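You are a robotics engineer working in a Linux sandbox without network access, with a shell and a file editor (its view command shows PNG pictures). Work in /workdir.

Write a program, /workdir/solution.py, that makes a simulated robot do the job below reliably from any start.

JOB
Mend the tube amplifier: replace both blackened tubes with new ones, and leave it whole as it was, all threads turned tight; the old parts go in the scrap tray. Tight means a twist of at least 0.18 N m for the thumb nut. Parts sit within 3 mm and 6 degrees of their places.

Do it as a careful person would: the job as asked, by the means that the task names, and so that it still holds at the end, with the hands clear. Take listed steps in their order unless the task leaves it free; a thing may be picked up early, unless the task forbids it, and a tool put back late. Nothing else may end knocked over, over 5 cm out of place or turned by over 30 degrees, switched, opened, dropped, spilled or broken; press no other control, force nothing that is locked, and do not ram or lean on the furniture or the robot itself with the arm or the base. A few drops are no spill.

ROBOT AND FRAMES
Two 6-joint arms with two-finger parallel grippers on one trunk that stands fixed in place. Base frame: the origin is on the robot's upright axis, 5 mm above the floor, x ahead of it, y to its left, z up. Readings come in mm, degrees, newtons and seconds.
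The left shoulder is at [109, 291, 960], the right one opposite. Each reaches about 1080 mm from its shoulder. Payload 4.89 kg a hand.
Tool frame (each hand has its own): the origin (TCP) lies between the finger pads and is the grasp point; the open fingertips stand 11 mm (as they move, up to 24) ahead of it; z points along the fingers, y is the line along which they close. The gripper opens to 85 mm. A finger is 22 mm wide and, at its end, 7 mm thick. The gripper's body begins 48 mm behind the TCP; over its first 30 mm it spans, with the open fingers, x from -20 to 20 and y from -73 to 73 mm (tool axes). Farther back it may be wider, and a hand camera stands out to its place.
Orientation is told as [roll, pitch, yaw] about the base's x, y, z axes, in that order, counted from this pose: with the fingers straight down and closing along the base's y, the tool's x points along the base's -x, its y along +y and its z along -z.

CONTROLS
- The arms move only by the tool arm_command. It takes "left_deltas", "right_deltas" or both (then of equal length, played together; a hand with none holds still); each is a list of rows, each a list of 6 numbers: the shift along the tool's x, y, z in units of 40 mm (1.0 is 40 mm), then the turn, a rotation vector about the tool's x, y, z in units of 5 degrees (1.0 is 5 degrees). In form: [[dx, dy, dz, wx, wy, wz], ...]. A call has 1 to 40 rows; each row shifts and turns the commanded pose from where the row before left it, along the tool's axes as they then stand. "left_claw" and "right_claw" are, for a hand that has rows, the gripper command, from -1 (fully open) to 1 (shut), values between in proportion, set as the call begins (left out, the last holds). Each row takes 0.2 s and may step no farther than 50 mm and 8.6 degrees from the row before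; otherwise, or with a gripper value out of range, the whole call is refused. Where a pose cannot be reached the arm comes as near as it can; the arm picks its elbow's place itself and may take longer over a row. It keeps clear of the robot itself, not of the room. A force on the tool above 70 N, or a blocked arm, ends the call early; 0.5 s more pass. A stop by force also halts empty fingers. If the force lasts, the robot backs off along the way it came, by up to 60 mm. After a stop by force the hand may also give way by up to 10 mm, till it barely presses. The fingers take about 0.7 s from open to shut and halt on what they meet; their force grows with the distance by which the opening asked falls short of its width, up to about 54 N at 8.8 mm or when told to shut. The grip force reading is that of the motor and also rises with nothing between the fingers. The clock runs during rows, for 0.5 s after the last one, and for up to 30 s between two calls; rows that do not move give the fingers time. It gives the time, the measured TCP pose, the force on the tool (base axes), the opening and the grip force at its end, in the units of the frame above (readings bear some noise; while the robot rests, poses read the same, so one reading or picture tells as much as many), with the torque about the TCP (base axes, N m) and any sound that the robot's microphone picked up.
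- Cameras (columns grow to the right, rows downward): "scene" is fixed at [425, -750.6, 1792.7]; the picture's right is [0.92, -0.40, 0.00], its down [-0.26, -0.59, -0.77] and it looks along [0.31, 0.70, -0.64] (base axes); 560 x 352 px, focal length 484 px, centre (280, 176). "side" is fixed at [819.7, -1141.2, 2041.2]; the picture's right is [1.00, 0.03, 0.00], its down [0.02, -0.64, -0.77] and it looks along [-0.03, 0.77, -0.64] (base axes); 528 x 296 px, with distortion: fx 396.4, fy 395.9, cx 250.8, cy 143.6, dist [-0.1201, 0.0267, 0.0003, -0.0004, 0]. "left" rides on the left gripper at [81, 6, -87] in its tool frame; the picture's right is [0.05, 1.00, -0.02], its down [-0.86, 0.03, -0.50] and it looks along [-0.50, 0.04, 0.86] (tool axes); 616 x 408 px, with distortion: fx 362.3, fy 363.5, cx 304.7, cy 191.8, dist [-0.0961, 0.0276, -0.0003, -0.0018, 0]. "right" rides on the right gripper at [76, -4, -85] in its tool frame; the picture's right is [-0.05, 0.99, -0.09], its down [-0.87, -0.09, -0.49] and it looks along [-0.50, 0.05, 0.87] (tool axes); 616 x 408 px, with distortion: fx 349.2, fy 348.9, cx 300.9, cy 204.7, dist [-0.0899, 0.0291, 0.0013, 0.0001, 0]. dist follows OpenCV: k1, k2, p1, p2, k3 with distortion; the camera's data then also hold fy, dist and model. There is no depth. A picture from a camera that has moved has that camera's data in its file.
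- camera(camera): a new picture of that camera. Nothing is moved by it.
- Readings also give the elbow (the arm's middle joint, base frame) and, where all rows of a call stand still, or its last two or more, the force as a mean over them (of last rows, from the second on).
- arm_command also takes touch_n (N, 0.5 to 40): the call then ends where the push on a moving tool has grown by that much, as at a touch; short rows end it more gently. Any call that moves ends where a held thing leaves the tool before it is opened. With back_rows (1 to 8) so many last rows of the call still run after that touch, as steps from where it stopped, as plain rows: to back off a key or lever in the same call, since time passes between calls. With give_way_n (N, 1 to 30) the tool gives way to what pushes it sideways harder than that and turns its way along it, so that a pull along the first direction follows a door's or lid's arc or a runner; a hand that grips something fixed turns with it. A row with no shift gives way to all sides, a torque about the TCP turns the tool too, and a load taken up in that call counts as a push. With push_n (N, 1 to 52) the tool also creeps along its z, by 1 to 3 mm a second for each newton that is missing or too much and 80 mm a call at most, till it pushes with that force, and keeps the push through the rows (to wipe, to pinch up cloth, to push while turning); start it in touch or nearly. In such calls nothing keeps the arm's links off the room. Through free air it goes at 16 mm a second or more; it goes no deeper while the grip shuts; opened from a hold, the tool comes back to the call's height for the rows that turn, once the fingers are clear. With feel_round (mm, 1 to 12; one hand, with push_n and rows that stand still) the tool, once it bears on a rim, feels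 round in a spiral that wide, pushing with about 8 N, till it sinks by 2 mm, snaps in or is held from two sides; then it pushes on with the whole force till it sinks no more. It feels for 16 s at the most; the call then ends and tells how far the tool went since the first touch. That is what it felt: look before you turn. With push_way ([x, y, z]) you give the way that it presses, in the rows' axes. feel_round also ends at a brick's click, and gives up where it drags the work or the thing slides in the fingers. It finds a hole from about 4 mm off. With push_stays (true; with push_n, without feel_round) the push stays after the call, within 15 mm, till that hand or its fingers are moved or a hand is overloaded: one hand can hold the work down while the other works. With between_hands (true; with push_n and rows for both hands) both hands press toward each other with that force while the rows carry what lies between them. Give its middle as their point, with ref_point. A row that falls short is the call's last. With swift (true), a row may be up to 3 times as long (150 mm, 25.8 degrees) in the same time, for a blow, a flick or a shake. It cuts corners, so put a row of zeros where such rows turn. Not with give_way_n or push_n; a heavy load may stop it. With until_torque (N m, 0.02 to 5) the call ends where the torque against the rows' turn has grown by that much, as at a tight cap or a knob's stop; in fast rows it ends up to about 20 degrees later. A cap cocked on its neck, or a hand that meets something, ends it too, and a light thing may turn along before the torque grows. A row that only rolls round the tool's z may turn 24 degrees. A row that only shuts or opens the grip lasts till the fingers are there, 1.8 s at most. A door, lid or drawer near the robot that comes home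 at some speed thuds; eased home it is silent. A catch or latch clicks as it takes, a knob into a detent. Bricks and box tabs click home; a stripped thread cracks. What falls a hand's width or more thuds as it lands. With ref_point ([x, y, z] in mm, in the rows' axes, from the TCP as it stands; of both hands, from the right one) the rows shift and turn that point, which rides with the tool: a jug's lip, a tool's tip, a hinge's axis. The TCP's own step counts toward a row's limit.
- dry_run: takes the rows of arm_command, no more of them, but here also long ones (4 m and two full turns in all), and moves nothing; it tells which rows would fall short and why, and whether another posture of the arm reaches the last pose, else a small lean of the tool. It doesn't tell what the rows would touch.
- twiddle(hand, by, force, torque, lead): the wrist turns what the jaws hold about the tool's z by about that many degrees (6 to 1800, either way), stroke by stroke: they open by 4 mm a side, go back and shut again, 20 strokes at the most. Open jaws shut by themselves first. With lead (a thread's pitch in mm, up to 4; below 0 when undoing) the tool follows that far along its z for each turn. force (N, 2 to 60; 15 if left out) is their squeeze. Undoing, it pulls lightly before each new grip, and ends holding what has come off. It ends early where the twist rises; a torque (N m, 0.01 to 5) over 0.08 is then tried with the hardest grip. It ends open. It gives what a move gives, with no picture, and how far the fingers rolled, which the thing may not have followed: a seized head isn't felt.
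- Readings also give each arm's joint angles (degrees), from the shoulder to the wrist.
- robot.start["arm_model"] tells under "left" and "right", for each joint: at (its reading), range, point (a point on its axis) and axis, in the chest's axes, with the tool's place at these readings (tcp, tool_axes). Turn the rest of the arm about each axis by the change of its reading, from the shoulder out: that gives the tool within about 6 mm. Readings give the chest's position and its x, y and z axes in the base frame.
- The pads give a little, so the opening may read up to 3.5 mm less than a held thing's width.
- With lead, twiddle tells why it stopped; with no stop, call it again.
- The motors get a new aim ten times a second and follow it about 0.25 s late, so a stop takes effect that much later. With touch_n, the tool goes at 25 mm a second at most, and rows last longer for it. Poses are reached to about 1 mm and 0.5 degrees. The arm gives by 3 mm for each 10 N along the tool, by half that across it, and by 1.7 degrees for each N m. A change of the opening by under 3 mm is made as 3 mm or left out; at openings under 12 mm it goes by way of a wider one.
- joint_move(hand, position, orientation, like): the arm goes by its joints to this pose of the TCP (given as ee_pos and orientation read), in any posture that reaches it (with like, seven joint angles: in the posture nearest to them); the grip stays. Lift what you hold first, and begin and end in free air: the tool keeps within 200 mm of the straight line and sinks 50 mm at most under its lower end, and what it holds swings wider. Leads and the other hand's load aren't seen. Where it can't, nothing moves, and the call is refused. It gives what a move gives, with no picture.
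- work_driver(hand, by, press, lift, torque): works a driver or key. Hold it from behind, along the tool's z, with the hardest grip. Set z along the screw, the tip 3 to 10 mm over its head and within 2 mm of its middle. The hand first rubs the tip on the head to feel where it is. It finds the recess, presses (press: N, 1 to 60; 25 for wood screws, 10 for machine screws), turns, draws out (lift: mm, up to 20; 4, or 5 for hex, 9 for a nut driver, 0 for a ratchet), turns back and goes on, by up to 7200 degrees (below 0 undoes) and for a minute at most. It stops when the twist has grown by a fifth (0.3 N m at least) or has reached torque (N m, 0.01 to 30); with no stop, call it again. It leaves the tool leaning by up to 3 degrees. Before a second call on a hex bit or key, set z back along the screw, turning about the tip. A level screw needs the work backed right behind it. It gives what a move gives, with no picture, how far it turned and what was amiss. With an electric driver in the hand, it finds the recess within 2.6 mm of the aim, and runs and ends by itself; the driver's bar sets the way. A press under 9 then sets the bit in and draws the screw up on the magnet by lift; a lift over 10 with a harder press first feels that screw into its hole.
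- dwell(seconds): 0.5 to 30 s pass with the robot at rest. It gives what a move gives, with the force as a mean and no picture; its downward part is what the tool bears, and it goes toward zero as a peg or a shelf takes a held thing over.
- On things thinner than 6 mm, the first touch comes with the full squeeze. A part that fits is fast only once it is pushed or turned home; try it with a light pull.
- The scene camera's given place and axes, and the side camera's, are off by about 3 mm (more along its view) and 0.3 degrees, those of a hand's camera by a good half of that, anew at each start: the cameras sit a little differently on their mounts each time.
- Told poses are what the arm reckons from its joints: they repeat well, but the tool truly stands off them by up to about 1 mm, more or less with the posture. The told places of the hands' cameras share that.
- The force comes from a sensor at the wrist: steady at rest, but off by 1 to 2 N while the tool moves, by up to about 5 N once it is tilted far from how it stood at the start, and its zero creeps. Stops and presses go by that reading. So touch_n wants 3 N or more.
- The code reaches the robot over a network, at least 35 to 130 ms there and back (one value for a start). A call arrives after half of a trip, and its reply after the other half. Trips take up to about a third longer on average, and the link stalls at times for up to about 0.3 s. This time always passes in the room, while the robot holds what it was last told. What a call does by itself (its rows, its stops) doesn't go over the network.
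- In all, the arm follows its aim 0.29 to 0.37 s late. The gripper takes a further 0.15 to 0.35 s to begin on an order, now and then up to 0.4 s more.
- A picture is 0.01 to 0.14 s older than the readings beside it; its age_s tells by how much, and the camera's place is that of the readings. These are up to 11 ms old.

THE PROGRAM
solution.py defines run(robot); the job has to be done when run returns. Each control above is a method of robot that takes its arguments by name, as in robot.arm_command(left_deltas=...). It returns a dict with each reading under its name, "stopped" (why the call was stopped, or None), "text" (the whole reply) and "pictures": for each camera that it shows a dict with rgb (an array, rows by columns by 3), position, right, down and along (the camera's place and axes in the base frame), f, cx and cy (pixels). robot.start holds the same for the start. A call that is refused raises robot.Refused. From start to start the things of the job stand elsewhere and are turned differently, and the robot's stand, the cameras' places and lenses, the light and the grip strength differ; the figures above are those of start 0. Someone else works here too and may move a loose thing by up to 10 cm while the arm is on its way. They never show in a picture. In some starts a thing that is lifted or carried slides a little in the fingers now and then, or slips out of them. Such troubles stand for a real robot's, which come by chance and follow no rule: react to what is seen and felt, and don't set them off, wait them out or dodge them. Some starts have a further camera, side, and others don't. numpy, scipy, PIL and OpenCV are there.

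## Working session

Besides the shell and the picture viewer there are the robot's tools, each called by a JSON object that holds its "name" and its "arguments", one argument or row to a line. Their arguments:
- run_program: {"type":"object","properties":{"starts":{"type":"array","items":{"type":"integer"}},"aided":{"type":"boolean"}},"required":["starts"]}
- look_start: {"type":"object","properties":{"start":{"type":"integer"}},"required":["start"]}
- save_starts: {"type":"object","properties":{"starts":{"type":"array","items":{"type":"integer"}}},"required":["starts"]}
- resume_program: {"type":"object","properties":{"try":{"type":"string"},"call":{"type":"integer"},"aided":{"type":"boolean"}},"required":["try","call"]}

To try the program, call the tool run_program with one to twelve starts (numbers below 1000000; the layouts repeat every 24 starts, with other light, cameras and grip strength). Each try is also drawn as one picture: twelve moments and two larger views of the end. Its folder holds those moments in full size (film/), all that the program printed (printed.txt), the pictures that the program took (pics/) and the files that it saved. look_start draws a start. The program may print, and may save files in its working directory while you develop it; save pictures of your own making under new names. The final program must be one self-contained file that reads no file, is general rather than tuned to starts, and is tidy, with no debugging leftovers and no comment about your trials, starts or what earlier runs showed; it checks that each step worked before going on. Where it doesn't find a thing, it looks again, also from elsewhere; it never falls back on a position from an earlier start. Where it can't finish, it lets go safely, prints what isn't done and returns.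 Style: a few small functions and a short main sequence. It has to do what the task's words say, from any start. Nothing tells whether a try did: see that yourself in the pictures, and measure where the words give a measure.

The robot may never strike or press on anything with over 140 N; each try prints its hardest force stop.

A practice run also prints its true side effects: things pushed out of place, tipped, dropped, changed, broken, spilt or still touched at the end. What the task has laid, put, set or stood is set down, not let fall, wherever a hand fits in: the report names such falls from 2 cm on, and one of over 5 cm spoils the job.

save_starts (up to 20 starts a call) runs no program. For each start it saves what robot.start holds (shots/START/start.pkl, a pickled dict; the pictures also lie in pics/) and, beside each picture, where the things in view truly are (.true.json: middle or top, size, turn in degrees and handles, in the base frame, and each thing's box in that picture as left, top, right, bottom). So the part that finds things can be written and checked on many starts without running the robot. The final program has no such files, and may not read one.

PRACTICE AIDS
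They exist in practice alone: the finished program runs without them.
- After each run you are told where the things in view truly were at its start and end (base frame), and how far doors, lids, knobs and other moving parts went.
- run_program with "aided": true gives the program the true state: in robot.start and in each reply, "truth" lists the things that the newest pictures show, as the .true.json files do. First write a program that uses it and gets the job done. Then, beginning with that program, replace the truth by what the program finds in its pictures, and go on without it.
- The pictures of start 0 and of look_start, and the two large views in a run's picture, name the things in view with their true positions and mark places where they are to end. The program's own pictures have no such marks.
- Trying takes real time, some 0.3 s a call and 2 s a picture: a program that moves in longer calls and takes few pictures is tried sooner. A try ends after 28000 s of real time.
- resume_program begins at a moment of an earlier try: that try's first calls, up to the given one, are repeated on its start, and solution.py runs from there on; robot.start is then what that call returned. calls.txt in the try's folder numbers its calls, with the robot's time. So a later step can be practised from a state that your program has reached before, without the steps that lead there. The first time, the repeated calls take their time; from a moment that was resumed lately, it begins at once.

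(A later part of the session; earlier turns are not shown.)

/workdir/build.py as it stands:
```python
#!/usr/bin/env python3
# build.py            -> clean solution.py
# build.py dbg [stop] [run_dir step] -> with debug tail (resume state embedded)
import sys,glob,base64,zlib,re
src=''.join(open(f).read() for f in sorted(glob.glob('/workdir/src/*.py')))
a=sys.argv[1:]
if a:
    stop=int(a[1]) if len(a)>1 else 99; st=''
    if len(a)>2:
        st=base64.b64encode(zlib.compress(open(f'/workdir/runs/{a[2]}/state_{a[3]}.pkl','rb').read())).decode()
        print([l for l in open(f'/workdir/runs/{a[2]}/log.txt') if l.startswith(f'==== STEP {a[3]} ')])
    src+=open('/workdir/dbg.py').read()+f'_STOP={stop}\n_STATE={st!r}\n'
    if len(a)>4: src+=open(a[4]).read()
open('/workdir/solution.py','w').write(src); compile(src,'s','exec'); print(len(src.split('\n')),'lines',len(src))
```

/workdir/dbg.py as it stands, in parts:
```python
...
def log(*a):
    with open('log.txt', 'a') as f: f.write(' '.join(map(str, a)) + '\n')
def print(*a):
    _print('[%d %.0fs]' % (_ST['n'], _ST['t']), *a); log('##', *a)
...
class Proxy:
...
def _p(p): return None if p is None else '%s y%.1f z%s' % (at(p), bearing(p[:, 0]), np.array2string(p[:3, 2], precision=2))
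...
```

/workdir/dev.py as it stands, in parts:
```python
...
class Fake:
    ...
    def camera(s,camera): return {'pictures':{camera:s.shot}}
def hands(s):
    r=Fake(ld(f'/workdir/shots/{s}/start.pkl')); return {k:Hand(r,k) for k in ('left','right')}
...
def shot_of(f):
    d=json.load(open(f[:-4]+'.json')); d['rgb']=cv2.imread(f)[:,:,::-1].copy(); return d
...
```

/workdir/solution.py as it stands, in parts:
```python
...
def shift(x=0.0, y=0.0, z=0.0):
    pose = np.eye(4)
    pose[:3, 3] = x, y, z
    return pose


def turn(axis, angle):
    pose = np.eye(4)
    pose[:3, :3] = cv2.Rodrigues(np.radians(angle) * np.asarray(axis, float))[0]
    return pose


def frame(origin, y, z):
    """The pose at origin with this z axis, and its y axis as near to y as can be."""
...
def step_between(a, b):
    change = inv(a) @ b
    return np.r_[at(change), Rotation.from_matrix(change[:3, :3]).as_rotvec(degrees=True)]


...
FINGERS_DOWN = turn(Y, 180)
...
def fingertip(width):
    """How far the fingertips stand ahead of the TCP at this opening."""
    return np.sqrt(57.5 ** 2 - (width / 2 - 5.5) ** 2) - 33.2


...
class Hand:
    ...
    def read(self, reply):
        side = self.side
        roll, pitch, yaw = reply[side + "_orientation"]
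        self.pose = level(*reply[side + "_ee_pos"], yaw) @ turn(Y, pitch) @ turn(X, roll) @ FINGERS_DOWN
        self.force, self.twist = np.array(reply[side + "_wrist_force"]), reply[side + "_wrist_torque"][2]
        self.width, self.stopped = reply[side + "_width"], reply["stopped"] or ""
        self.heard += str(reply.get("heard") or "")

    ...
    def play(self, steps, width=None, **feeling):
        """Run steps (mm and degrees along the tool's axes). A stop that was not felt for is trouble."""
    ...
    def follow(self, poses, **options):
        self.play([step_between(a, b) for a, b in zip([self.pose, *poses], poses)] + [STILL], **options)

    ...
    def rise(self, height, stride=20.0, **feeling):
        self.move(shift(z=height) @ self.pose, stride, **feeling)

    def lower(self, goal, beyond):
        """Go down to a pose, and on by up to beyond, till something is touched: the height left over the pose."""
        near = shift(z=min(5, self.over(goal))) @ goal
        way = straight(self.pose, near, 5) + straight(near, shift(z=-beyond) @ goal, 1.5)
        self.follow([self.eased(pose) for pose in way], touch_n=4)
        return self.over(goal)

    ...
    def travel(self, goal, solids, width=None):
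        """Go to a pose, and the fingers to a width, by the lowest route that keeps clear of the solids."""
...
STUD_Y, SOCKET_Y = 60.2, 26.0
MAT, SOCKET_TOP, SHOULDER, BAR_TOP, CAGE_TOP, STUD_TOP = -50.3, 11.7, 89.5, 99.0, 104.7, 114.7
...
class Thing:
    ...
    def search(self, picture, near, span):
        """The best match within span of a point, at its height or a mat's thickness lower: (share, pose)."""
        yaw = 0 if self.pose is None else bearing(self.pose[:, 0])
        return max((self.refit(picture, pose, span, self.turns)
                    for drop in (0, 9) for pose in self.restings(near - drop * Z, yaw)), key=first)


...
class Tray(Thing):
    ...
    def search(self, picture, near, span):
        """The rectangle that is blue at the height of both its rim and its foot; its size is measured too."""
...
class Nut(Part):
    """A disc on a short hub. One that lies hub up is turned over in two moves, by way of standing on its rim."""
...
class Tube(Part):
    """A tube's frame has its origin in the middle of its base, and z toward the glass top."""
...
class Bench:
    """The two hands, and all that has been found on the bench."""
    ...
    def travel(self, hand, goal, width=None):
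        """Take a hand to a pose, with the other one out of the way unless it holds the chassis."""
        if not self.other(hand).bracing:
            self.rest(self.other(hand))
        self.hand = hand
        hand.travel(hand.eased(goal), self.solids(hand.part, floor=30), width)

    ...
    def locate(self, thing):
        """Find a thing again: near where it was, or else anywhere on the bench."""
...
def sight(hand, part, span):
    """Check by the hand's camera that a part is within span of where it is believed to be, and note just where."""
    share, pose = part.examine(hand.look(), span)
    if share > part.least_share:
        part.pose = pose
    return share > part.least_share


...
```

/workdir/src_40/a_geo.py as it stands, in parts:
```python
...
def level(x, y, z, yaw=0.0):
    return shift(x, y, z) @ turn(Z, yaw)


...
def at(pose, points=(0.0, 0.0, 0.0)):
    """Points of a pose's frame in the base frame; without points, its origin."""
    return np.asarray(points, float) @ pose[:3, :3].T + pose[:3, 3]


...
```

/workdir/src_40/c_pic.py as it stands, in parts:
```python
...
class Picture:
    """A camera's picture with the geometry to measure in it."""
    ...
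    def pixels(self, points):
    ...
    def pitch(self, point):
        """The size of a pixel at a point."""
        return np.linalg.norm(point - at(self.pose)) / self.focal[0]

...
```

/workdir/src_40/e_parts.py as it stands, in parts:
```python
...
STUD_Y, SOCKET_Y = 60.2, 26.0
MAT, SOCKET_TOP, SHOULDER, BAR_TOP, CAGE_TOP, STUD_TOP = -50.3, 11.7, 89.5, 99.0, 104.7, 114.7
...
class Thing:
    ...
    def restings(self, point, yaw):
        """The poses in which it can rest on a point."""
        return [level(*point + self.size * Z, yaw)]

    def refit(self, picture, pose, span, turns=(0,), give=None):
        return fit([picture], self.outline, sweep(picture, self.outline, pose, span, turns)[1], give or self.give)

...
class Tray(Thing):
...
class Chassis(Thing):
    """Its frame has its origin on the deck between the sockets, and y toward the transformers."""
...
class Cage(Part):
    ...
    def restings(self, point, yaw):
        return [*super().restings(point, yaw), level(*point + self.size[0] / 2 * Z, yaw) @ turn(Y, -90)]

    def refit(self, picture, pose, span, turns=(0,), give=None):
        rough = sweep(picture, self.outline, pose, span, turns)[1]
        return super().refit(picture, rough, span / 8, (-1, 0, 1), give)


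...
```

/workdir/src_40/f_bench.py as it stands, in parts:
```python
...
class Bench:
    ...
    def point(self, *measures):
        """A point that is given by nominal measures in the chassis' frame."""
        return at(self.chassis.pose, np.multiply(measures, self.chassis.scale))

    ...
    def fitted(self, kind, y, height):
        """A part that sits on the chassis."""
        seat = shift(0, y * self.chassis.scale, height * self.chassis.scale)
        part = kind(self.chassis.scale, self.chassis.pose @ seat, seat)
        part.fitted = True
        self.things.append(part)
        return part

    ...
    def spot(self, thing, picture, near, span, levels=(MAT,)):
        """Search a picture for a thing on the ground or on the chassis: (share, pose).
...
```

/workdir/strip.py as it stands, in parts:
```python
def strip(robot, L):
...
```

View /workdir/v/a.png

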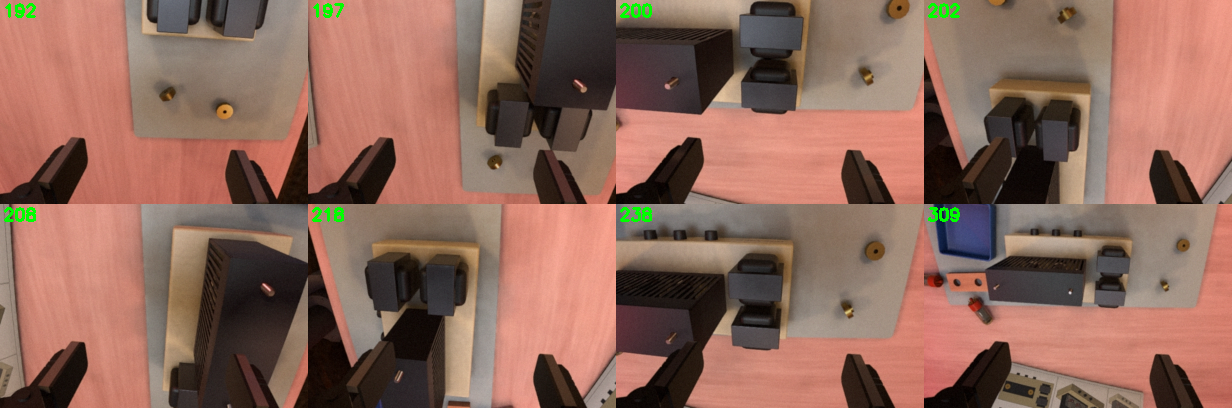

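```bash
cd /workdir; ls runs/040_start44/pics | grep png | tr '\n' ' ' | cut -c1-700; cat > t50.py <<'E'
from dev import *
class B(Bench):
    def __init__(s): s.hands=[]; s.things=[]; s.tray=Tray(1.)
b=B(); s=np.hypot(28,112)/120.4
b.chassis=Chassis(s,level(849,163,846-52.3*s,-14))
b.fitted(Cage,0,CAGE_TOP)
n0=b.fitted(Nut,STUD_Y,117); n0.fitted=False; n0.pose=level(856,439,758)
n=b.fitted(Nut,-STUD_Y,117); n.fitted=False; n.pose=level(930,400,800)
for f in sorted(glob.glob('runs/040_start44/pics/*left.png')):
    k=int(os.path.basename(f)[:3])
    if not 150<k<260: continue
    pic=Picture(shot_of(f)); u=pic.pixels(np.array([936,397,758.]))
    if not(0<u[0]<610 and 0<u[1]<400): continue
    r=[n.refit(pic,p,15,n.turns) for p in n.restings(np.array([936,397,b.point(0,0,MAT)[2]]),0)]
    w=b.spot(n,pic,np.array([920,380,0.]),140,n.levels)
    print(k,u.round(),'%.2f'%pic.pitch(np.array([936,397,758.])),' | '.join('%.2f %s'%(a,at(p).round()) for a,p in r),'z',r[1][1][:3,2],'WIDE %.2f'%w[0],at(w[1]).round(),w[1][2,2].round(1))
E
python t50.py
```

```text
000_left.png 000_right.png 000_scene.png 000_side.png 004_left.png 007_left.png 009_left.png 012_left.png 014_left.png 018_right.png 021_right.png 023_right.png 026_right.png 029_right.png 033_left.png 091_left.png 098_left.png 100_left.png 157_left.png 159_left.png 161_left.png 165_left.png 167_left.png 169_left.png 172_left.png 174_left.png 176_left.png 179_right.png 181_right.png 185_left.png 187_left.png 189_left.png 192_left.png 197_left.png 200_left.png 202_left.png 208_left.png 210_left.png 212_left.png 218_left.png 220_left.png 222_left.png 228_left.png 230_left.png 232_left.png 238_left.png 240_left.png 242_left.png 248_left.png 250_left.png 252_left.png 255_left.png 257_left.png 25
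157 [314. 180.] 0.86 0.55 [937. 398. 759.] | 0.35 [937. 393. 759.] | 0.60 [941. 393. 747.] z [-0.25 -0.97  0.01] WIDE 0.55 [942. 397. 750.] 1.0
159 [355. 189.] 0.87 0.67 [936. 397. 760.] | 0.63 [935. 399. 760.] | 0.55 [936. 392. 749.] z [-0.29  0.96  0.02] WIDE 0.74 [799. 256. 751.] 0.0
161 [318. 139.] 0.83 0.45 [938. 398. 760.] | 0.37 [936. 401. 759.] | 0.43 [939. 396. 747.] z [-0.47  0.88 -0.  ] WIDE 0.80 [847. 321. 760.] 0.0
165 [335. 203.] 0.44 0.28 [937. 391. 759.] | 0.28 [946. 403. 760.] | 0.38 [942. 393. 749.] z [-0.04  1.    0.01] WIDE 0.35 [940. 396. 750.] -1.0
167 [339. 192.] 0.71 0.44 [940. 393. 758.] | 0.11 [940. 404. 760.] | 0.47 [941. 393. 747.] z [0.28 0.96 0.01] WIDE 0.51 [940. 397. 751.] 1.0
169 [335. 190.] 0.70 0.51 [936. 397. 759.] | 0.62 [935. 399. 760.] | 0.56 [937. 392. 750.] z [-0.32  0.95  0.03] WIDE 0.66 [854. 240. 751.] -0.1
172 [337. 197.] 0.71 0.45 [937. 399. 760.] | 0.50 [936. 400. 760.] | 0.35 [937. 400. 749.] z [-0.45  0.89 -0.01] WIDE 0.39 [937. 399. 761.] 1.0
174 [212. 150.] 0.95 0.69 [938. 397. 761.] | 0.64 [938. 399. 760.] | 0.59 [940. 394. 748.] z [-0.28  0.96  0.02] WIDE 0.67 [938. 397. 762.] 1.0
176 [292. 266.] 1.05 0.52 [937. 397. 760.] | 0.63 [936. 399. 760.] | 0.51 [943. 392. 747.] z [-0.29  0.96  0.03] WIDE 0.60 [937. 397. 761.] 1.0
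185 [321. 196.] 0.46 0.29 [936. 391. 760.] | 0.20 [939. 404. 760.] | 0.38 [942. 393. 748.] z [0.02 1.   0.02] WIDE 0.34 [941. 394. 750.] -1.0
187 [335. 188.] 0.73 0.40 [940. 393. 759.] | 0.25 [941. 405. 760.] | 0.42 [942. 393. 747.] z [0.32 0.95 0.03] WIDE 0.45 [942. 393. 746.] -1.0
189 [334. 187.] 0.73 0.50 [936. 398. 760.] | 0.55 [935. 399. 760.] | 0.53 [936. 392. 749.] z [-0.3   0.95  0.03] WIDE 0.66 [871. 275. 799.] -0.1
192 [338. 188.] 0.73 0.41 [937. 399. 761.] | 0.47 [936. 399. 760.] | 0.35 [937. 401. 749.] z [-0.46  0.89 -0.01] WIDE 0.44 [940. 400. 750.] 1.0
197 [376. 324.] 0.86 0.43 [938. 400. 760.] | 0.60 [940. 390. 760.] | 0.42 [938. 403. 748.] z [ 0.47 -0.88  0.02] WIDE 0.47 [940. 404. 752.] 1.0
200 [504. 148.] 0.73 0.37 [941. 391. 760.] | 0.47 [939. 388. 759.] | 0.32 [941. 394. 747.] z [ 0.48 -0.88 -0.06] WIDE 0.47 [914. 249. 750.] 1.0
202 [283.  24.] 0.65 0.32 [938. 391. 758.] | 0.24 [935. 401. 760.] | 0.31 [937. 392. 747.] z [ 0.04  1.   -0.02] WIDE 0.62 [934. 278. 807.] -0.0Traceback (most recent call last):
  File "/workdir/t50.py", line 16, in <module>
    print(k,u.round(),'%.2f'%pic.pitch(np.array([936,397,758.])),' | '.join('%.2f %s'%(a,at(p).round()) for a,p in r),'z',r[1][1][:3,2],'WIDE %.2f'%w[0],at(w[1]).round(),w[1][2,2].round(1))
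                                                                                                                                                         ~~^^^^^^
  File "/workdir/src/a_geo.py", line 60, in at
    return np.asarray(points, float) @ pose[:3, :3].T + pose[:3, 3]
                                       ~~~~^^^^^^^^
TypeError: 'NoneType' object is not subscriptable
```

```bash
cd /workdir && sed -n 398,431p runs/040_start138/calls.txt | sed 's/ s arm_command/a/; s/ s camera/C/' | tr '\n' ';'; grep -E "stand_up|spot cage" runs/031_start101/log.txt | cut -c1-220
cat > x_tip.py <<'E'

def _setup(robot):
    start = dict(robot.dwell(seconds=0.5)); start['pictures'] = {s: robot.camera(camera=s)['pictures'][s] for s in ('left', 'right')}
    robot.start = start
    bench = _ST['bench'] = Bench(robot); s = _S
    pose = level(*_AMP[:2], _AMP[2] - CAGE_TOP / 2 * s, _AMP[3] + 90)
    bench.chassis, bench.middle = Chassis(s, pose), at(pose, (MAT - 4) * s * Z)
    for y in (-SOCKET_Y, SOCKET_Y): bench.fitted(NewTube, y, SOCKET_TOP + Tube.BASE)
    bench.fitted(Bar, 0, BAR_TOP)
    cage = bench.fitted(Cage, 0, CAGE_TOP); cage.fitted = False; cage.pose = level(*_CAGE)
    for y, p in zip((STUD_Y, -STUD_Y), _NUTS):
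        n = bench.fitted(Nut, y, CAGE_TOP + Nut.SIZE[2]); n.fitted = False; n.pose = level(*p)
    bench.locate(cage)
    return bench, cage
def _true(robot, cam='left'):
    r = robot.camera(camera=cam)
    t = r.get('truth'); t = t if isinstance(t, list) else sum(t.values(), []) if isinstance(t, dict) else []
    log('   TRUE', [{k: v for k, v in o.items() if k in ('middle', 'size', 'turn', 'turned', 'top')} or o for o in t if 'cage' in str(o)])
def run(robot):
    robot = Proxy(robot)
    try:
        bench, cage = _setup(robot); _true(robot)
        hand = bench.hands[0]
        width, height = cage.size[::2]
        pivot = frame(at(cage.pose, [-width / 2, 0, -height]), cage.pose[:3, 1], Z); log('pivot', _p(pivot))
        arc = [at(turn(Y, angle), [-8, 0, width - angle / 18]) for angle in range(0, 60, 4)]
        poses = [pivot @ shift(*point + 11 * X) @ turn(Z, 180) @ FINGERS_DOWN @ shift(z=-fingertip(0)) for point in arc]
        bench.travel(hand, shift(z=30) @ poses[0], 0)
        felt = shift(z=hand.lower(poses[0], 10) - 1); _true(robot)
        for k in range(0, 12, 2):
            hand.follow([felt @ p for p in poses[k:k + 2]], touch_n=25); _true(robot)
    except Exception:
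        print('FAILED', traceback.format_exc()[-700:])
_S, _AMP, _CAGE, _NUTS = 115.4 / 120.4, (814, 118, 856, -110), (930, 480, 850, 80), ((855, 411, 768), (933, 378, 768))
E
./build.py dbg; cat x_tip.py >> solution.py
```

```text
398 906.3C;399 911.7a;400 915.2a;401 922.1a;402 925.7a;403 928.3a;404 928.4C;405 935.9a;406 937.6a;407 941.3a;408 945.3a;409 945.4C;410 949.2a;411 949.3C;412 954.7a;413 958.1a;414 965.0a;415 968.6a;416 973.4a;417 973.5C;418 983.1a;419 983.2C;420 992.7a;421 992.8C;422 1002.5a;423 1002.6C;424 1012.8a;425 1015.5a;426 1020.0a;427 1024.4a;428 1028.8a;429 1028.9C;430 1038.2a;431 1038.3C;    spot cage 0.95 [787.3 758.1 771.3] y-26.9 z[0.2  0.98 0.01] cpu6.2
10 989.8 mount/stand_up/travel/travel l 14 W0.0  -> [764.8 651.9 853. ] [ 0.2  0.2 77.9] F [-0.9 -0.7  0.7] T [0.09, -0.13, 0.03] w 0.0 g 34.1  
11 993.2 work/mount/stand_up/lower l 18  {'touch_n': 4} -> [764.6 651.5 820.7] [-0.3 -0.2 78.4] F [-0.6 -0.3  0.7] T [0.08, -0.1, 0.03] w 0.0 g 32.5 stopped in row 14 (left hand): the force on the tool changed by as much
12 1000.2 work/mount/stand_up l 26   -> [755.4 607.8 791.8] [ 0.2  0.1 78.4] F [-1.1 -0.2  0.7] T [0.04, -0.12, 0.04] w 0.0 g 34.5  
13 1004.7 mount/stand_up/rise/move l 14   -> [755.5 608.8 916.7] [ 0.2  0.1 78.4] F [-0.5 -0.1  0.6] T [0.0, -0.08, 0.03] w 0.0 g 34.4  
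15 stand_up/locate/view/look camera left
    spot cage 0.77 [764.8 664.7 850.7] y-100.0 z[0.01 0.12 0.99] cpu6.6
17 stand_up/locate/view/look camera left
    spot cage 0.98 [765.4 665.2 851.7] y80.0 z[0.03 0.14 0.99] cpu6.8
1687 lines 82151
```

{"name": "resume_program", "arguments": {
  "try": "040_start138",
  "call": 431,
  "aided": true
}}

```text
start 138: the program ran to its end; ended at 1063 s after 21 calls; force stops 0; side effects: none; picture: runs/041_start138/film.png
truly, at the start (base frame, mm): tube cage middle [814.0, 118.0, 856.0], turned -110.0 degrees; red-based tube middle [931.0, -59.0, 767.0], turned -102.0 degrees; red-based tube middle [829.0, -193.0, 763.0], turned -151.0 degrees; thumb nut middle [833.0, 172.0, 912.0], turned -110.0 degrees; thumb nut middle [795.0, 63.0, 913.0], turned 144.0 degrees; blackened tube middle [822.0, 142.0, 849.0], turned -110.0 degrees; blackened tube middle [805.0, 94.0, 849.0], turned -110.0 degrees; scrap tray top [723.0, -29.0, 761.0], turned 83.0 degrees; scrap tray middle [723.0, -29.0, 771.0], turned 83.0 degrees
truly, at the end (base frame, mm): tube retainer middle [814.0, 118.0, 897.0], turned -110.0 degrees; tube cage middle [935.0, 527.0, 780.0], turned -164.0 degrees; red-based tube middle [823.0, 142.0, 849.0], turned -172.0 degrees; red-based tube middle [806.0, 95.0, 849.0], turned -101.0 degrees; thumb nut middle [855.0, 411.0, 763.0], turned -160.0 degrees; thumb nut middle [933.0, 378.0, 763.0], turned 126.0 degrees; blackened tube middle [743.0, -27.0, 776.0], turned 177.0 degrees; blackened tube middle [697.0, -23.0, 776.0], turned -177.0 degrees; scrap tray top [722.0, -29.0, 761.0], turned 83.0 degrees; teal band t-shirt middle [673.0, -438.0, 781.0], its own corners (two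 of the hem, then the upper outer ends) [[595.0, -426.0, 750.0], [667.0, -433.0, 750.0], [701.0, -545.0, 750.0], [636.0, -352.0, 750.0]], the middle of its top edge [750.0, -478.0, 754.0], 20% lying open; amplifier chassis middle [822.0, 155.0, 837.0], turned -110.0 degrees
```

```bash
cd /workdir; grep -v "camera" runs/041_start138/log.txt | cut -c1-230
```

```text
   TEXT 
4 1041.9 locate/view/travel/travel l 4 W85.0  -> [ 895.6  495.6 1036.2] [ -0.2  -0.1 -19.8] F [ 0.1 -1.4 -1.4] T [0.21, 0.03, -0.01] w 85.2 g 0.1  
    spot cage 0.94 [947.2 479.4 782.5] y56.8 z[ 0.28 -0.96  0.03] cpu5.5
    refit cage 0.21 [929.3 482.4 850. ] y76.8 z[0. 0. 1.] cpu0.0
   TRUE [{'size': [151.0, 52.0, 101.0]}]
pivot [918.  574.5 753.3] y106.4 z[0. 0. 1.]
7 1050.2 travel/travel l 8 W0.0  -> [917.3 579.2 860.2] [  0.4   0.2 -73.7] F [ 0.  -1.4 -1.9] T [0.2, 0.0, 0.01] w 0.0 g 42.6  
8 1053.6 lower l 18  {'touch_n': 4} -> [917.6 576.8 827.6] [ -0.1   0.  -73.7] F [-0.2 -2.1 -0.1] T [0.18, 0.01, -0.01] w 0.0 g 42.8 stopped in row 14 (left hand): the force on the tool changed by as much as was asked; the command
   TRUE [{'size': [151.0, 52.0, 101.0]}]
10 1055.1  l 3  {'touch_n': 25} -> [916.2 581.3 827.5] [ -0.1   0.  -73.7] F [ 0.  -1.   0.3] T [0.14, -0.02, -0.01] w 0.0 g 41.9  
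   TRUE [{'size': [151.0, 52.0, 101.0]}]
12 1056.5  l 3  {'touch_n': 25} -> [914.2 587.5 825.3] [ -0.1   0.  -73.7] F [ 0.1 -1.1 -1.5] T [0.14, 0.03, 0.01] w 0.0 g 41.9  
   TRUE [{'size': [151.0, 52.0, 101.0]}]
14 1058.0  l 3  {'touch_n': 25} -> [912.  594.2 826.1] [ -0.1   0.  -73.2] F [ 0.1 -1.2 -1. ] T [0.17, 0.03, -0.01] w 0.0 g 42.9  
   TRUE [{'size': [151.0, 52.0, 101.0]}]
16 1059.4  l 3  {'touch_n': 25} -> [910.4 601.  822.4] [  0.4   0.2 -73.7] F [ 0.1 -1.2 -1.3] T [0.15, 0.02, 0.0] w 0.0 g 42.8  
   TRUE [{'size': [151.0, 52.0, 101.0]}]
18 1060.9  l 3  {'touch_n': 25} -> [908.1 607.7 819.6] [ -0.1   0.  -73.7] F [ 0.  -1.  -1.2] T [0.14, 0.01, 0.0] w 0.0 g 42.6  
   TRUE [{'size': [151.0, 52.0, 101.0]}]
20 1062.4  l 3  {'touch_n': 25} -> [906.9 612.2 815.8] [ -0.1   0.  -73.7] F [-0.1 -0.8 -1.3] T [0.12, -0.01, 0.01] w 0.0 g 42.6  
   TRUE [{'size': [151.0, 52.0, 101.0]}]
```

```bash
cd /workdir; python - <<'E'
import pickle
t=pickle.load(open('runs/041_start138/truth.pkl','rb'))
for k,v in t.items():
    print(k,[o for o in v if 'cage' in str(o)])
E
```

```text
2 [{'name': 'tube cage', 'centre': [935.0, 527.0, 780.0], 'size': [151.0, 52.0, 101.0], 'yaw': -164.0, 'tilt': 87, 'foot_top_z': [749.0, 811.0]}]
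3 [{'name': 'tube cage', 'centre': [935.0, 527.0, 780.0], 'size': [151.0, 52.0, 101.0], 'yaw': -164.0, 'tilt': 87, 'foot_top_z': [749.0, 811.0]}]
5 [{'name': 'tube cage', 'centre': [935.0, 527.0, 780.0], 'size': [151.0, 52.0, 101.0], 'yaw': -164.0, 'tilt': 87, 'foot_top_z': [749.0, 811.0]}]
6 [{'name': 'tube cage', 'centre': [935.0, 527.0, 780.0], 'size': [151.0, 52.0, 101.0], 'yaw': -164.0, 'tilt': 87, 'foot_top_z': [749.0, 811.0]}]
9 [{'name': 'tube cage', 'centre': [936.0, 526.0, 780.0], 'size': [151.0, 52.0, 101.0], 'yaw': -165.0, 'tilt': 87, 'foot_top_z': [749.0, 811.0]}]
11 [{'name': 'tube cage', 'centre': [935.0, 526.0, 780.0], 'size': [151.0, 52.0, 101.0], 'yaw': -165.0, 'tilt': 87, 'foot_top_z': [749.0, 811.0]}]
13 [{'name': 'tube cage', 'centre': [935.0, 527.0, 780.0], 'size': [151.0, 52.0, 101.0], 'yaw': -164.0, 'tilt': 87, 'foot_top_z': [749.0, 811.0]}]
15 [{'name': 'tube cage', 'centre': [935.0, 527.0, 780.0], 'size': [151.0, 52.0, 101.0], 'yaw': -164.0, 'tilt': 87, 'foot_top_z': [749.0, 811.0]}]
17 [{'name': 'tube cage', 'centre': [935.0, 527.0, 780.0], 'size': [151.0, 52.0, 101.0], 'yaw': -164.0, 'tilt': 87, 'foot_top_z': [749.0, 811.0]}]
19 [{'name': 'tube cage', 'centre': [935.0, 527.0, 780.0], 'size': [151.0, 52.0, 101.0], 'yaw': -164.0, 'tilt': 87, 'foot_top_z': [749.0, 811.0]}]
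21 [{'name': 'tube cage', 'centre': [935.0, 527.0, 780.0], 'size': [151.0, 52.0, 101.0], 'yaw': -164.0, 'tilt': 87, 'foot_top_z': [749.0, 811.0]}]
```

```bash
cd /workdir && python - <<'E'
s=open('x_tip.py').read()
s=s.replace("('middle', 'size', 'turn', 'turned', 'top')","('centre', 'yaw', 'tilt')").replace("10) - 1); _true(robot)","10) - 5.5); hand.follow([felt @ poses[0]]); _true(robot)")
s=s.replace("range(0, 60, 4)]","range(0, 72, 4)]").replace("range(0, 12, 2):","range(1, 17, 2):")
open('x_tip.py','w').write(s)
E
./build.py dbg; cat x_tip.py >> solution.py
```

```text
1687 lines 82151
```

{"name": "resume_program", "arguments": {
  "try": "040_start138",
  "call": 431,
  "aided": true
}}

```text
start 138: the program ran to its end; ended at 1068 s after 26 calls; force stops 1, the hardest at 76 N; side effects: wj cage is still touched; picture: runs/042_start138/film.png
truly, at the start (base frame, mm): tube cage middle [814.0, 118.0, 856.0], turned -110.0 degrees; red-based tube middle [931.0, -59.0, 767.0], turned -102.0 degrees; red-based tube middle [829.0, -193.0, 763.0], turned -151.0 degrees; thumb nut middle [833.0, 172.0, 912.0], turned -110.0 degrees; thumb nut middle [795.0, 63.0, 913.0], turned 144.0 degrees; blackened tube middle [822.0, 142.0, 849.0], turned -110.0 degrees; blackened tube middle [805.0, 94.0, 849.0], turned -110.0 degrees; scrap tray top [723.0, -29.0, 761.0], turned 83.0 degrees; scrap tray middle [723.0, -29.0, 771.0], turned 83.0 degrees
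truly, at the end (base frame, mm): tube retainer middle [814.0, 118.0, 897.0], turned -110.0 degrees; tube cage middle [927.0, 569.0, 775.0], turned -166.0 degrees; red-based tube middle [823.0, 142.0, 849.0], turned -172.0 degrees; red-based tube middle [806.0, 95.0, 849.0], turned -101.0 degrees; thumb nut middle [855.0, 411.0, 763.0], turned -160.0 degrees; thumb nut middle [933.0, 378.0, 763.0], turned 126.0 degrees; blackened tube middle [743.0, -27.0, 776.0], turned 177.0 degrees; blackened tube middle [697.0, -23.0, 776.0], turned -177.0 degrees; scrap tray top [722.0, -29.0, 761.0], turned 83.0 degrees; teal band t-shirt middle [673.0, -438.0, 781.0], its own corners (two of the hem, then the upper outer ends) [[595.0, -426.0, 750.0], [667.0, -433.0, 750.0], [701.0, -545.0, 750.0], [636.0, -352.0, 750.0]], the middle of its top edge [750.0, -478.0, 754.0], 20% lying open
```

```bash
cd /workdir; grep -v "camera" runs/042_start138/log.txt | cut -c1-150 | tail -22
```

```text
   TRUE [{'centre': [935.0, 527.0, 780.0], 'yaw': -164.0, 'tilt': 87}]
pivot [918.  574.9 753.6] y106.5 z[0. 0. 1.]
7 1050.2 travel/travel l 8 W0.0  -> [918.5 578.8 859.3] [  0.1   0.1 -73.6] F [-0.2 -1.2 -1.9] T [0.18, -0.03, 0.03] w 0.0 g 42.2  
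8 1053.6 lower l 17  {'touch_n': 4} -> [916.9 577.3 828.2] [  0.1   0.1 -73.6] F [ 0.3 -1.3 -0.4] T [0.16, 0.0, 0.01] w 0.0 g 42.7 stopped in row 14 (
9 1054.7  l 2   -> [918.1 578.3 826. ] [  0.2   0.1 -73.6] F [-1.4 -1.   5.6] T [0.09, 0.0, -0.03] w 0.0 g 43.5  
   TRUE [{'centre': [936.0, 526.0, 780.0], 'yaw': -166.0, 'tilt': 84}]
11 1056.2  l 3  {'touch_n': 25} -> [915.6 584.2 825.7] [  0.2  -0.5 -73.6] F [ 1.  -2.9  9.8] T [0.01, 0.0, -0.01] w 0.0 g 42.8  
   TRUE [{'centre': [934.0, 532.0, 780.0], 'yaw': -166.0, 'tilt': 84}]
13 1057.7  l 3  {'touch_n': 25} -> [913.7 591.  825.6] [  0.2  -0.1 -73.6] F [ 1.1 -3.6 14.6] T [-0.09, -0.03, 0.0] w 0.0 g 42.7  
   TRUE [{'centre': [931.0, 539.0, 780.0], 'yaw': -166.0, 'tilt': 85}]
15 1059.2  l 3  {'touch_n': 25} -> [911.5 599.1 825.4] [  0.1   0.1 -73.6] F [ 0.8 -2.7 22.9] T [-0.17, -0.08, -0.01] w 0.0 g 42.5  
   TRUE [{'centre': [929.0, 548.0, 779.0], 'yaw': -166.0, 'tilt': 85}]
17 1060.7  l 3  {'touch_n': 25} -> [910.8 603.  824.7] [  0.5  -0.1 -73.7] F [ 0.8 -6.3 35.4] T [-0.22, -0.09, 0.0] w 0.0 g 42.4  
   TRUE [{'centre': [928.0, 553.0, 775.0], 'yaw': -166.0, 'tilt': 90}]
19 1062.4  l 3  {'touch_n': 25} -> [909.1 610.2 824.9] [  0.7  -0.3 -73.4] F [ 3.6 -7.5 51.6] T [-0.37, -0.21, 0.02] w 0.0 g 42.3  
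   TRUE [{'centre': [927.0, 560.0, 775.0], 'yaw': -166.0, 'tilt': 89}]
21 1063.9  l 3  {'touch_n': 25} -> [909.6 614.3 825.3] [  0.8  -0.4 -73.5] F [-0.7 -0.6  3.9] T [0.2, 0.04, 0.0] w 0.0 g 42.8 stopped in row 2 (left h
   TRUE [{'centre': [927.0, 565.0, 775.0], 'yaw': -166.0, 'tilt': 90}]
23 1065.7  l 3  {'touch_n': 25} -> [909.5 617.5 825.2] [  1.1  -0.6 -73.6] F [ 0.3 -1.2  0.2] T [0.16, -0.04, -0.02] w 0.0 g 42.4 stopped in row 3 (le
   TRUE [{'centre': [927.0, 568.0, 775.0], 'yaw': -166.0, 'tilt': 90}]
25 1067.5  l 3  {'touch_n': 25} -> [909.7 618.  825.2] [  1.2  -0.8 -73.7] F [-1.3 -1.7  3.3] T [0.17, -0.03, -0.02] w 0.0 g 42.5 stopped in row 1 (le
   TRUE [{'centre': [927.0, 569.0, 775.0], 'yaw': -166.0, 'tilt': 90}]
```

```bash
cd /workdir; python - <<'E'
s=open('x_tip.py').read()
s=s.replace("shift(*point + 11 * X) @ turn(Z, 180)","shift(*point) @ turn(Y, 14) @ shift(11) @ turn(Z, 180)").replace("range(0, 72, 4)]","range(0, 84, 4)]").replace("range(1, 17, 2):","range(1, 21, 2):")
s=s.replace("touch_n=25); _true(robot)","touch_n=25); _true(robot)\n            if hand.force[2] > 32: break")
open('x_tip.py','w').write(s)
E
./build.py dbg; cat x_tip.py >> solution.py
```

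```text
1687 lines 82151
```

{"name": "resume_program", "arguments": {
  "try": "040_start138",
  "call": 431,
  "aided": true
}}

```text
start 138: the program ran to its end; ended at 1070 s after 30 calls; force stops 0; side effects: none; picture: runs/043_start138/film.png
truly, at the start (base frame, mm): tube cage middle [814.0, 118.0, 856.0], turned -110.0 degrees; red-based tube middle [931.0, -59.0, 767.0], turned -102.0 degrees; red-based tube middle [829.0, -193.0, 763.0], turned -151.0 degrees; thumb nut middle [833.0, 172.0, 912.0], turned -110.0 degrees; thumb nut middle [795.0, 63.0, 913.0], turned 144.0 degrees; blackened tube middle [822.0, 142.0, 849.0], turned -110.0 degrees; blackened tube middle [805.0, 94.0, 849.0], turned -110.0 degrees; scrap tray top [723.0, -29.0, 761.0], turned 83.0 degrees; scrap tray middle [723.0, -29.0, 771.0], turned 83.0 degrees
truly, at the end (base frame, mm): tube retainer middle [814.0, 118.0, 897.0], turned -110.0 degrees; tube cage middle [946.0, 516.0, 780.0], turned -163.0 degrees; red-based tube middle [823.0, 142.0, 849.0], turned -172.0 degrees; red-based tube middle [806.0, 95.0, 849.0], turned -101.0 degrees; thumb nut middle [855.0, 411.0, 763.0], turned -160.0 degrees; thumb nut middle [933.0, 378.0, 763.0], turned 126.0 degrees; blackened tube middle [743.0, -27.0, 776.0], turned 177.0 degrees; blackened tube middle [697.0, -23.0, 776.0], turned -177.0 degrees; scrap tray top [722.0, -29.0, 761.0], turned 83.0 degrees; teal band t-shirt middle [673.0, -438.0, 781.0], its own corners (two of the hem, then the upper outer ends) [[595.0, -426.0, 750.0], [667.0, -433.0, 750.0], [701.0, -545.0, 750.0], [636.0, -352.0, 750.0]], the middle of its top edge [750.0, -478.0, 754.0], 20% lying open
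```

```bash
cd /workdir; grep -v "camera" runs/043_start138/log.txt | cut -c1-120 | tail -26
```

```text
   TRUE [{'centre': [935.0, 527.0, 780.0], 'yaw': -164.0, 'tilt': 87}]
pivot [918.  575.  753.8] y106.5 z[0. 0. 1.]
7 1050.2 travel/travel l 8 W0.0  -> [916.8 583.5 856.6] [  0.2 -13.7 -74. ] F [-0.4 -1.8 -2.6] T [0.18, -0.06, 0.07] w 0
8 1053.8 lower l 17  {'touch_n': 4} -> [915.3 583.8 824.1] [  0.4 -14.1 -73.5] F [-0.5 -2.2 -1. ] T [0.23, -0.11, 0.06] 
9 1054.9  l 2   -> [915.4 583.8 823.8] [  0.  -13.9 -73.4] F [-1.4 -0.2  6.7] T [0.18, -0.05, 0.04] w 0.0 g 42.8  
   TRUE [{'centre': [935.0, 526.0, 780.0], 'yaw': -165.0, 'tilt': 84}]
11 1056.4  l 3  {'touch_n': 25} -> [914.4 589.9 822.4] [  0.1 -14.1 -73.5] F [-2.2 -2.  13.5] T [0.06, -0.09, 0.02] w 0.
   TRUE [{'centre': [934.0, 530.0, 786.0], 'yaw': -166.0, 'tilt': 77}]
13 1057.9  l 3  {'touch_n': 25} -> [912.7 597.9 820.8] [  0.1 -14.5 -73.9] F [-0.8  0.5 19.3] T [-0.12, -0.12, 0.07] w 0
   TRUE [{'centre': [933.0, 536.0, 792.0], 'yaw': -166.0, 'tilt': 68}]
15 1059.4  l 3  {'touch_n': 25} -> [907.6 601.8 804. ] [ -0.4 -13.6 -73.3] F [-0.4 -1.7 -2. ] T [0.18, -0.06, 0.03] w 0.
   TRUE [{'centre': [946.0, 516.0, 780.0], 'yaw': -163.0, 'tilt': 87}]
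17 1061.2  l 3  {'touch_n': 25} -> [907.9 609.7 813.2] [ -0.4 -13.6 -73.3] F [-0.2 -1.7 -1.8] T [0.17, -0.02, 0.03] w 0.
   TRUE [{'centre': [946.0, 516.0, 780.0], 'yaw': -163.0, 'tilt': 87}]
19 1062.6  l 3  {'touch_n': 25} -> [906.3 615.7 810.2] [ -0.1 -14.2 -73.9] F [-0.6 -1.6 -2.4] T [0.17, -0.1, 0.06] w 0.0
   TRUE [{'centre': [946.0, 516.0, 780.0], 'yaw': -163.0, 'tilt': 87}]
21 1064.1  l 3  {'touch_n': 25} -> [904.1 620.9 805.6] [  0.4 -13.9 -73.5] F [-0.5 -1.7 -2.2] T [0.17, -0.09, 0.05] w 0.
   TRUE [{'centre': [946.0, 516.0, 780.0], 'yaw': -163.0, 'tilt': 87}]
23 1065.5  l 3  {'touch_n': 25} -> [903.  625.7 800.1] [ -0.1 -14.1 -73.4] F [-0.1 -1.8 -1.7] T [0.19, -0.03, 0.02] w 0.
   TRUE [{'centre': [946.0, 516.0, 780.0], 'yaw': -163.0, 'tilt': 87}]
25 1067.0  l 3  {'touch_n': 25} -> [902.5 629.3 795.4] [ -0.1 -14.1 -73.4] F [-0.1 -1.9 -2.4] T [0.19, -0.04, 0.03] w 0.
   TRUE [{'centre': [946.0, 516.0, 780.0], 'yaw': -163.0, 'tilt': 87}]
27 1068.5  l 3  {'touch_n': 25} -> [900.9 632.3 788.8] [  0.4 -13.9 -74. ] F [ 0.1 -2.1 -2. ] T [0.24, 0.0, 0.03] w 0.0 
   TRUE [{'centre': [946.0, 516.0, 780.0], 'yaw': -163.0, 'tilt': 87}]
29 1069.9  l 3  {'touch_n': 25} -> [900.5 634.5 782.4] [ -0.1 -14.1 -73.4] F [-0.2 -2.3 -2.3] T [0.23, -0.05, 0.04] w 0.
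   TRUE [{'centre': [946.0, 516.0, 780.0], 'yaw': -163.0, 'tilt': 87}]
```

```bash
cd /workdir; python - <<'E'
s=open('x_tip.py').read()
i=s.index("        hand = bench.hands[0]"); j=s.index("    except Exception")
s=s[:i]+'''        hand = bench.hands[0]
        for opening, roll, depth in _VARIANTS:
            if cage.pose[2, 2] > 0.7: break
            log('VARIANT', opening, roll, depth)
            width, height = cage.size[::2]
            pivot = frame(at(cage.pose, [-width / 2, 0, -height]), cage.pose[:3, 1], Z)
            arc = [at(turn(Y, angle), [-8, 12 * (opening > 0), width - depth * angle / 60]) for angle in range(0, 84, 4)]
            poses = [pivot @ shift(*point) @ turn(Y, 14) @ turn(X, -roll) @ shift(11, opening / 2) @ turn(Z, 180) @ FINGERS_DOWN @ shift(z=-fingertip(opening)) for point in arc]
            bench.travel(hand, shift(z=30) @ poses[0], opening)
            hand.lower(poses[0], 10); hand.rise(-3); _true(robot)
            steps = [step_between(a, b) for a, b in zip(poses, poses[1:])]
            for k in range(0, 18, 2):
                hand.play(steps[k:k + 2], touch_n=25); _true(robot)
                if hand.force[2] > 32: break
            hand.rise(110); bench.locate(cage)
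'''+s[j:]+"_VARIANTS = [(80, 12, 2), (0, 0, 2)]\n"
open('x_tip.py','w').write(s)
E
./build.py dbg; cat x_tip.py >> solution.py
cat > tl.py <<'E'
import sys,re
last=''
for l in open(f'runs/{sys.argv[1]}/log.txt'):
    if 'VARIANT' in l or 'FAILED' in l or 'Error' in l: print(l.strip())
    m=re.search(r'-> (\[.*?\]) .* F (\[.*?\]) .* w (\S+)',l)
    if m: last=re.sub(' +',' ',' '.join(m.groups()))
    if 'TRUE' in l: print(last,re.sub("[^-0-9. ]",'',l).replace('.0',''))
E
```

```text
1687 lines 82151
```

{"name": "resume_program", "arguments": {
  "try": "040_start138",
  "call": 431,
  "aided": true
}}

```text
start 138: the program ran to its end; ended at 1068 s after 29 calls; force stops 0; side effects: the hand isn't clear of wj cage; picture: runs/044_start138/film.png
truly, at the start (base frame, mm): tube cage middle [814.0, 118.0, 856.0], turned -110.0 degrees; red-based tube middle [931.0, -59.0, 767.0], turned -102.0 degrees; red-based tube middle [829.0, -193.0, 763.0], turned -151.0 degrees; thumb nut middle [833.0, 172.0, 912.0], turned -110.0 degrees; thumb nut middle [795.0, 63.0, 913.0], turned 144.0 degrees; blackened tube middle [822.0, 142.0, 849.0], turned -110.0 degrees; blackened tube middle [805.0, 94.0, 849.0], turned -110.0 degrees; scrap tray top [723.0, -29.0, 761.0], turned 83.0 degrees; scrap tray middle [723.0, -29.0, 771.0], turned 83.0 degrees
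truly, at the end (base frame, mm): tube retainer middle [814.0, 118.0, 897.0], turned -110.0 degrees; tube cage middle [904.0, 576.0, 775.0], turned -164.0 degrees; red-based tube middle [823.0, 142.0, 849.0], turned -172.0 degrees; red-based tube middle [806.0, 95.0, 849.0], turned -101.0 degrees; thumb nut middle [855.0, 411.0, 763.0], turned -160.0 degrees; thumb nut middle [933.0, 378.0, 763.0], turned 126.0 degrees; blackened tube middle [743.0, -27.0, 776.0], turned 177.0 degrees; blackened tube middle [697.0, -23.0, 776.0], turned -177.0 degrees; scrap tray top [722.0, -29.0, 761.0], turned 83.0 degrees; teal band t-shirt middle [673.0, -438.0, 781.0], its own corners (two of the hem, then the upper outer ends) [[595.0, -426.0, 750.0], [667.0, -433.0, 750.0], [701.0, -545.0, 750.0], [636.0, -352.0, 750.0]], the middle of its top edge [750.0, -478.0, 754.0], 20% lying open; amplifier chassis middle [822.0, 155.0, 837.0], turned -110.0 degrees
[29 1068s] FAILED ^^^^^^^^^^^^^^^^^^^^^^^^^^^^^^^^^^
  File "solution.py", line 459, in move
    self.follow([self.eased(pose) for pose in straight(self.pose, goal, stride)], **options)
    ~~~~~~~~~~~^^^^^^^^^^^^^^^^^^^^^^^^^^^^^^^^^^^^^^^^^^^^^^^^^^^^^^^^^^^^^^^^^^^^^^^^^^^^^
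  File "solution.py", line 455, in follow
    self.play([step_between(a, b) for a, b in zip([self.pose, *poses], poses)] + [STILL], **options)
    ~~~~~~~~~^^^^^^^^^^^^^^^^^^^^^^^^^^^^^^^^^^^^^^^^^^^^^^^^^^^^^^^^^^^^^^^^^^^^^^^^^^^^^^^^^^^^^^^
  File "solution.py", line 447, in play
    raise Trouble(self.stopped)
<run_path>.Trouble: stopped in row 4 (left hand): the held thing left the tool; the commanded pose is now the measured one
```

```bash
cd /workdir && python tl.py 044_start138
```

```text
[ 895.2 495.4 1036.5] [ 0. -1.1 -1.3] 85.2      935 527 780  -164  87
VARIANT 80 12 2
[865. 564.4 803.6] [-0.4 -0.9 1.7] 80.8      935 526 780  -165  84
[863. 569.7 803.6] [-0.2 -1.9 1.3] 80.8      934 532 780  -165  84
[860.6 577.3 803.9] [ 0.4 -1.8 1.2] 80.8      932 540 780  -165  85
[858.8 584.7 803.2] [ 0.4 -1.7 4.3] 80.8      930 547 779  -165  85
[857.6 590.7 802.8] [ 0.8 -2.9 7.4] 81.2      928 556 775  -165  90
[856.6 596.7 802.2] [ 1.6 -3.1 11.3] 81.6      925 561 775  -165  90
[854.4 603. 796.6] [ 1.1 -1.5 9.1] 82.8      907 564 775  -165  90
[853.9 606.3 796.6] [ 0.1 -4.5 18.6] 82.8      906 568 775  -165  90
[853.2 609.8 796.5] [ 0.4 -6.2 29.1] 83.2      905 571 775  -165  90
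[852.9 613.5 795.8] [-0.8 -7.5 39.9] 83.2      905 575 775  -165  90
## FAILED ^^^^^^^^^^^^^^^^^^^^^^^^^^^^^^^^^^
```

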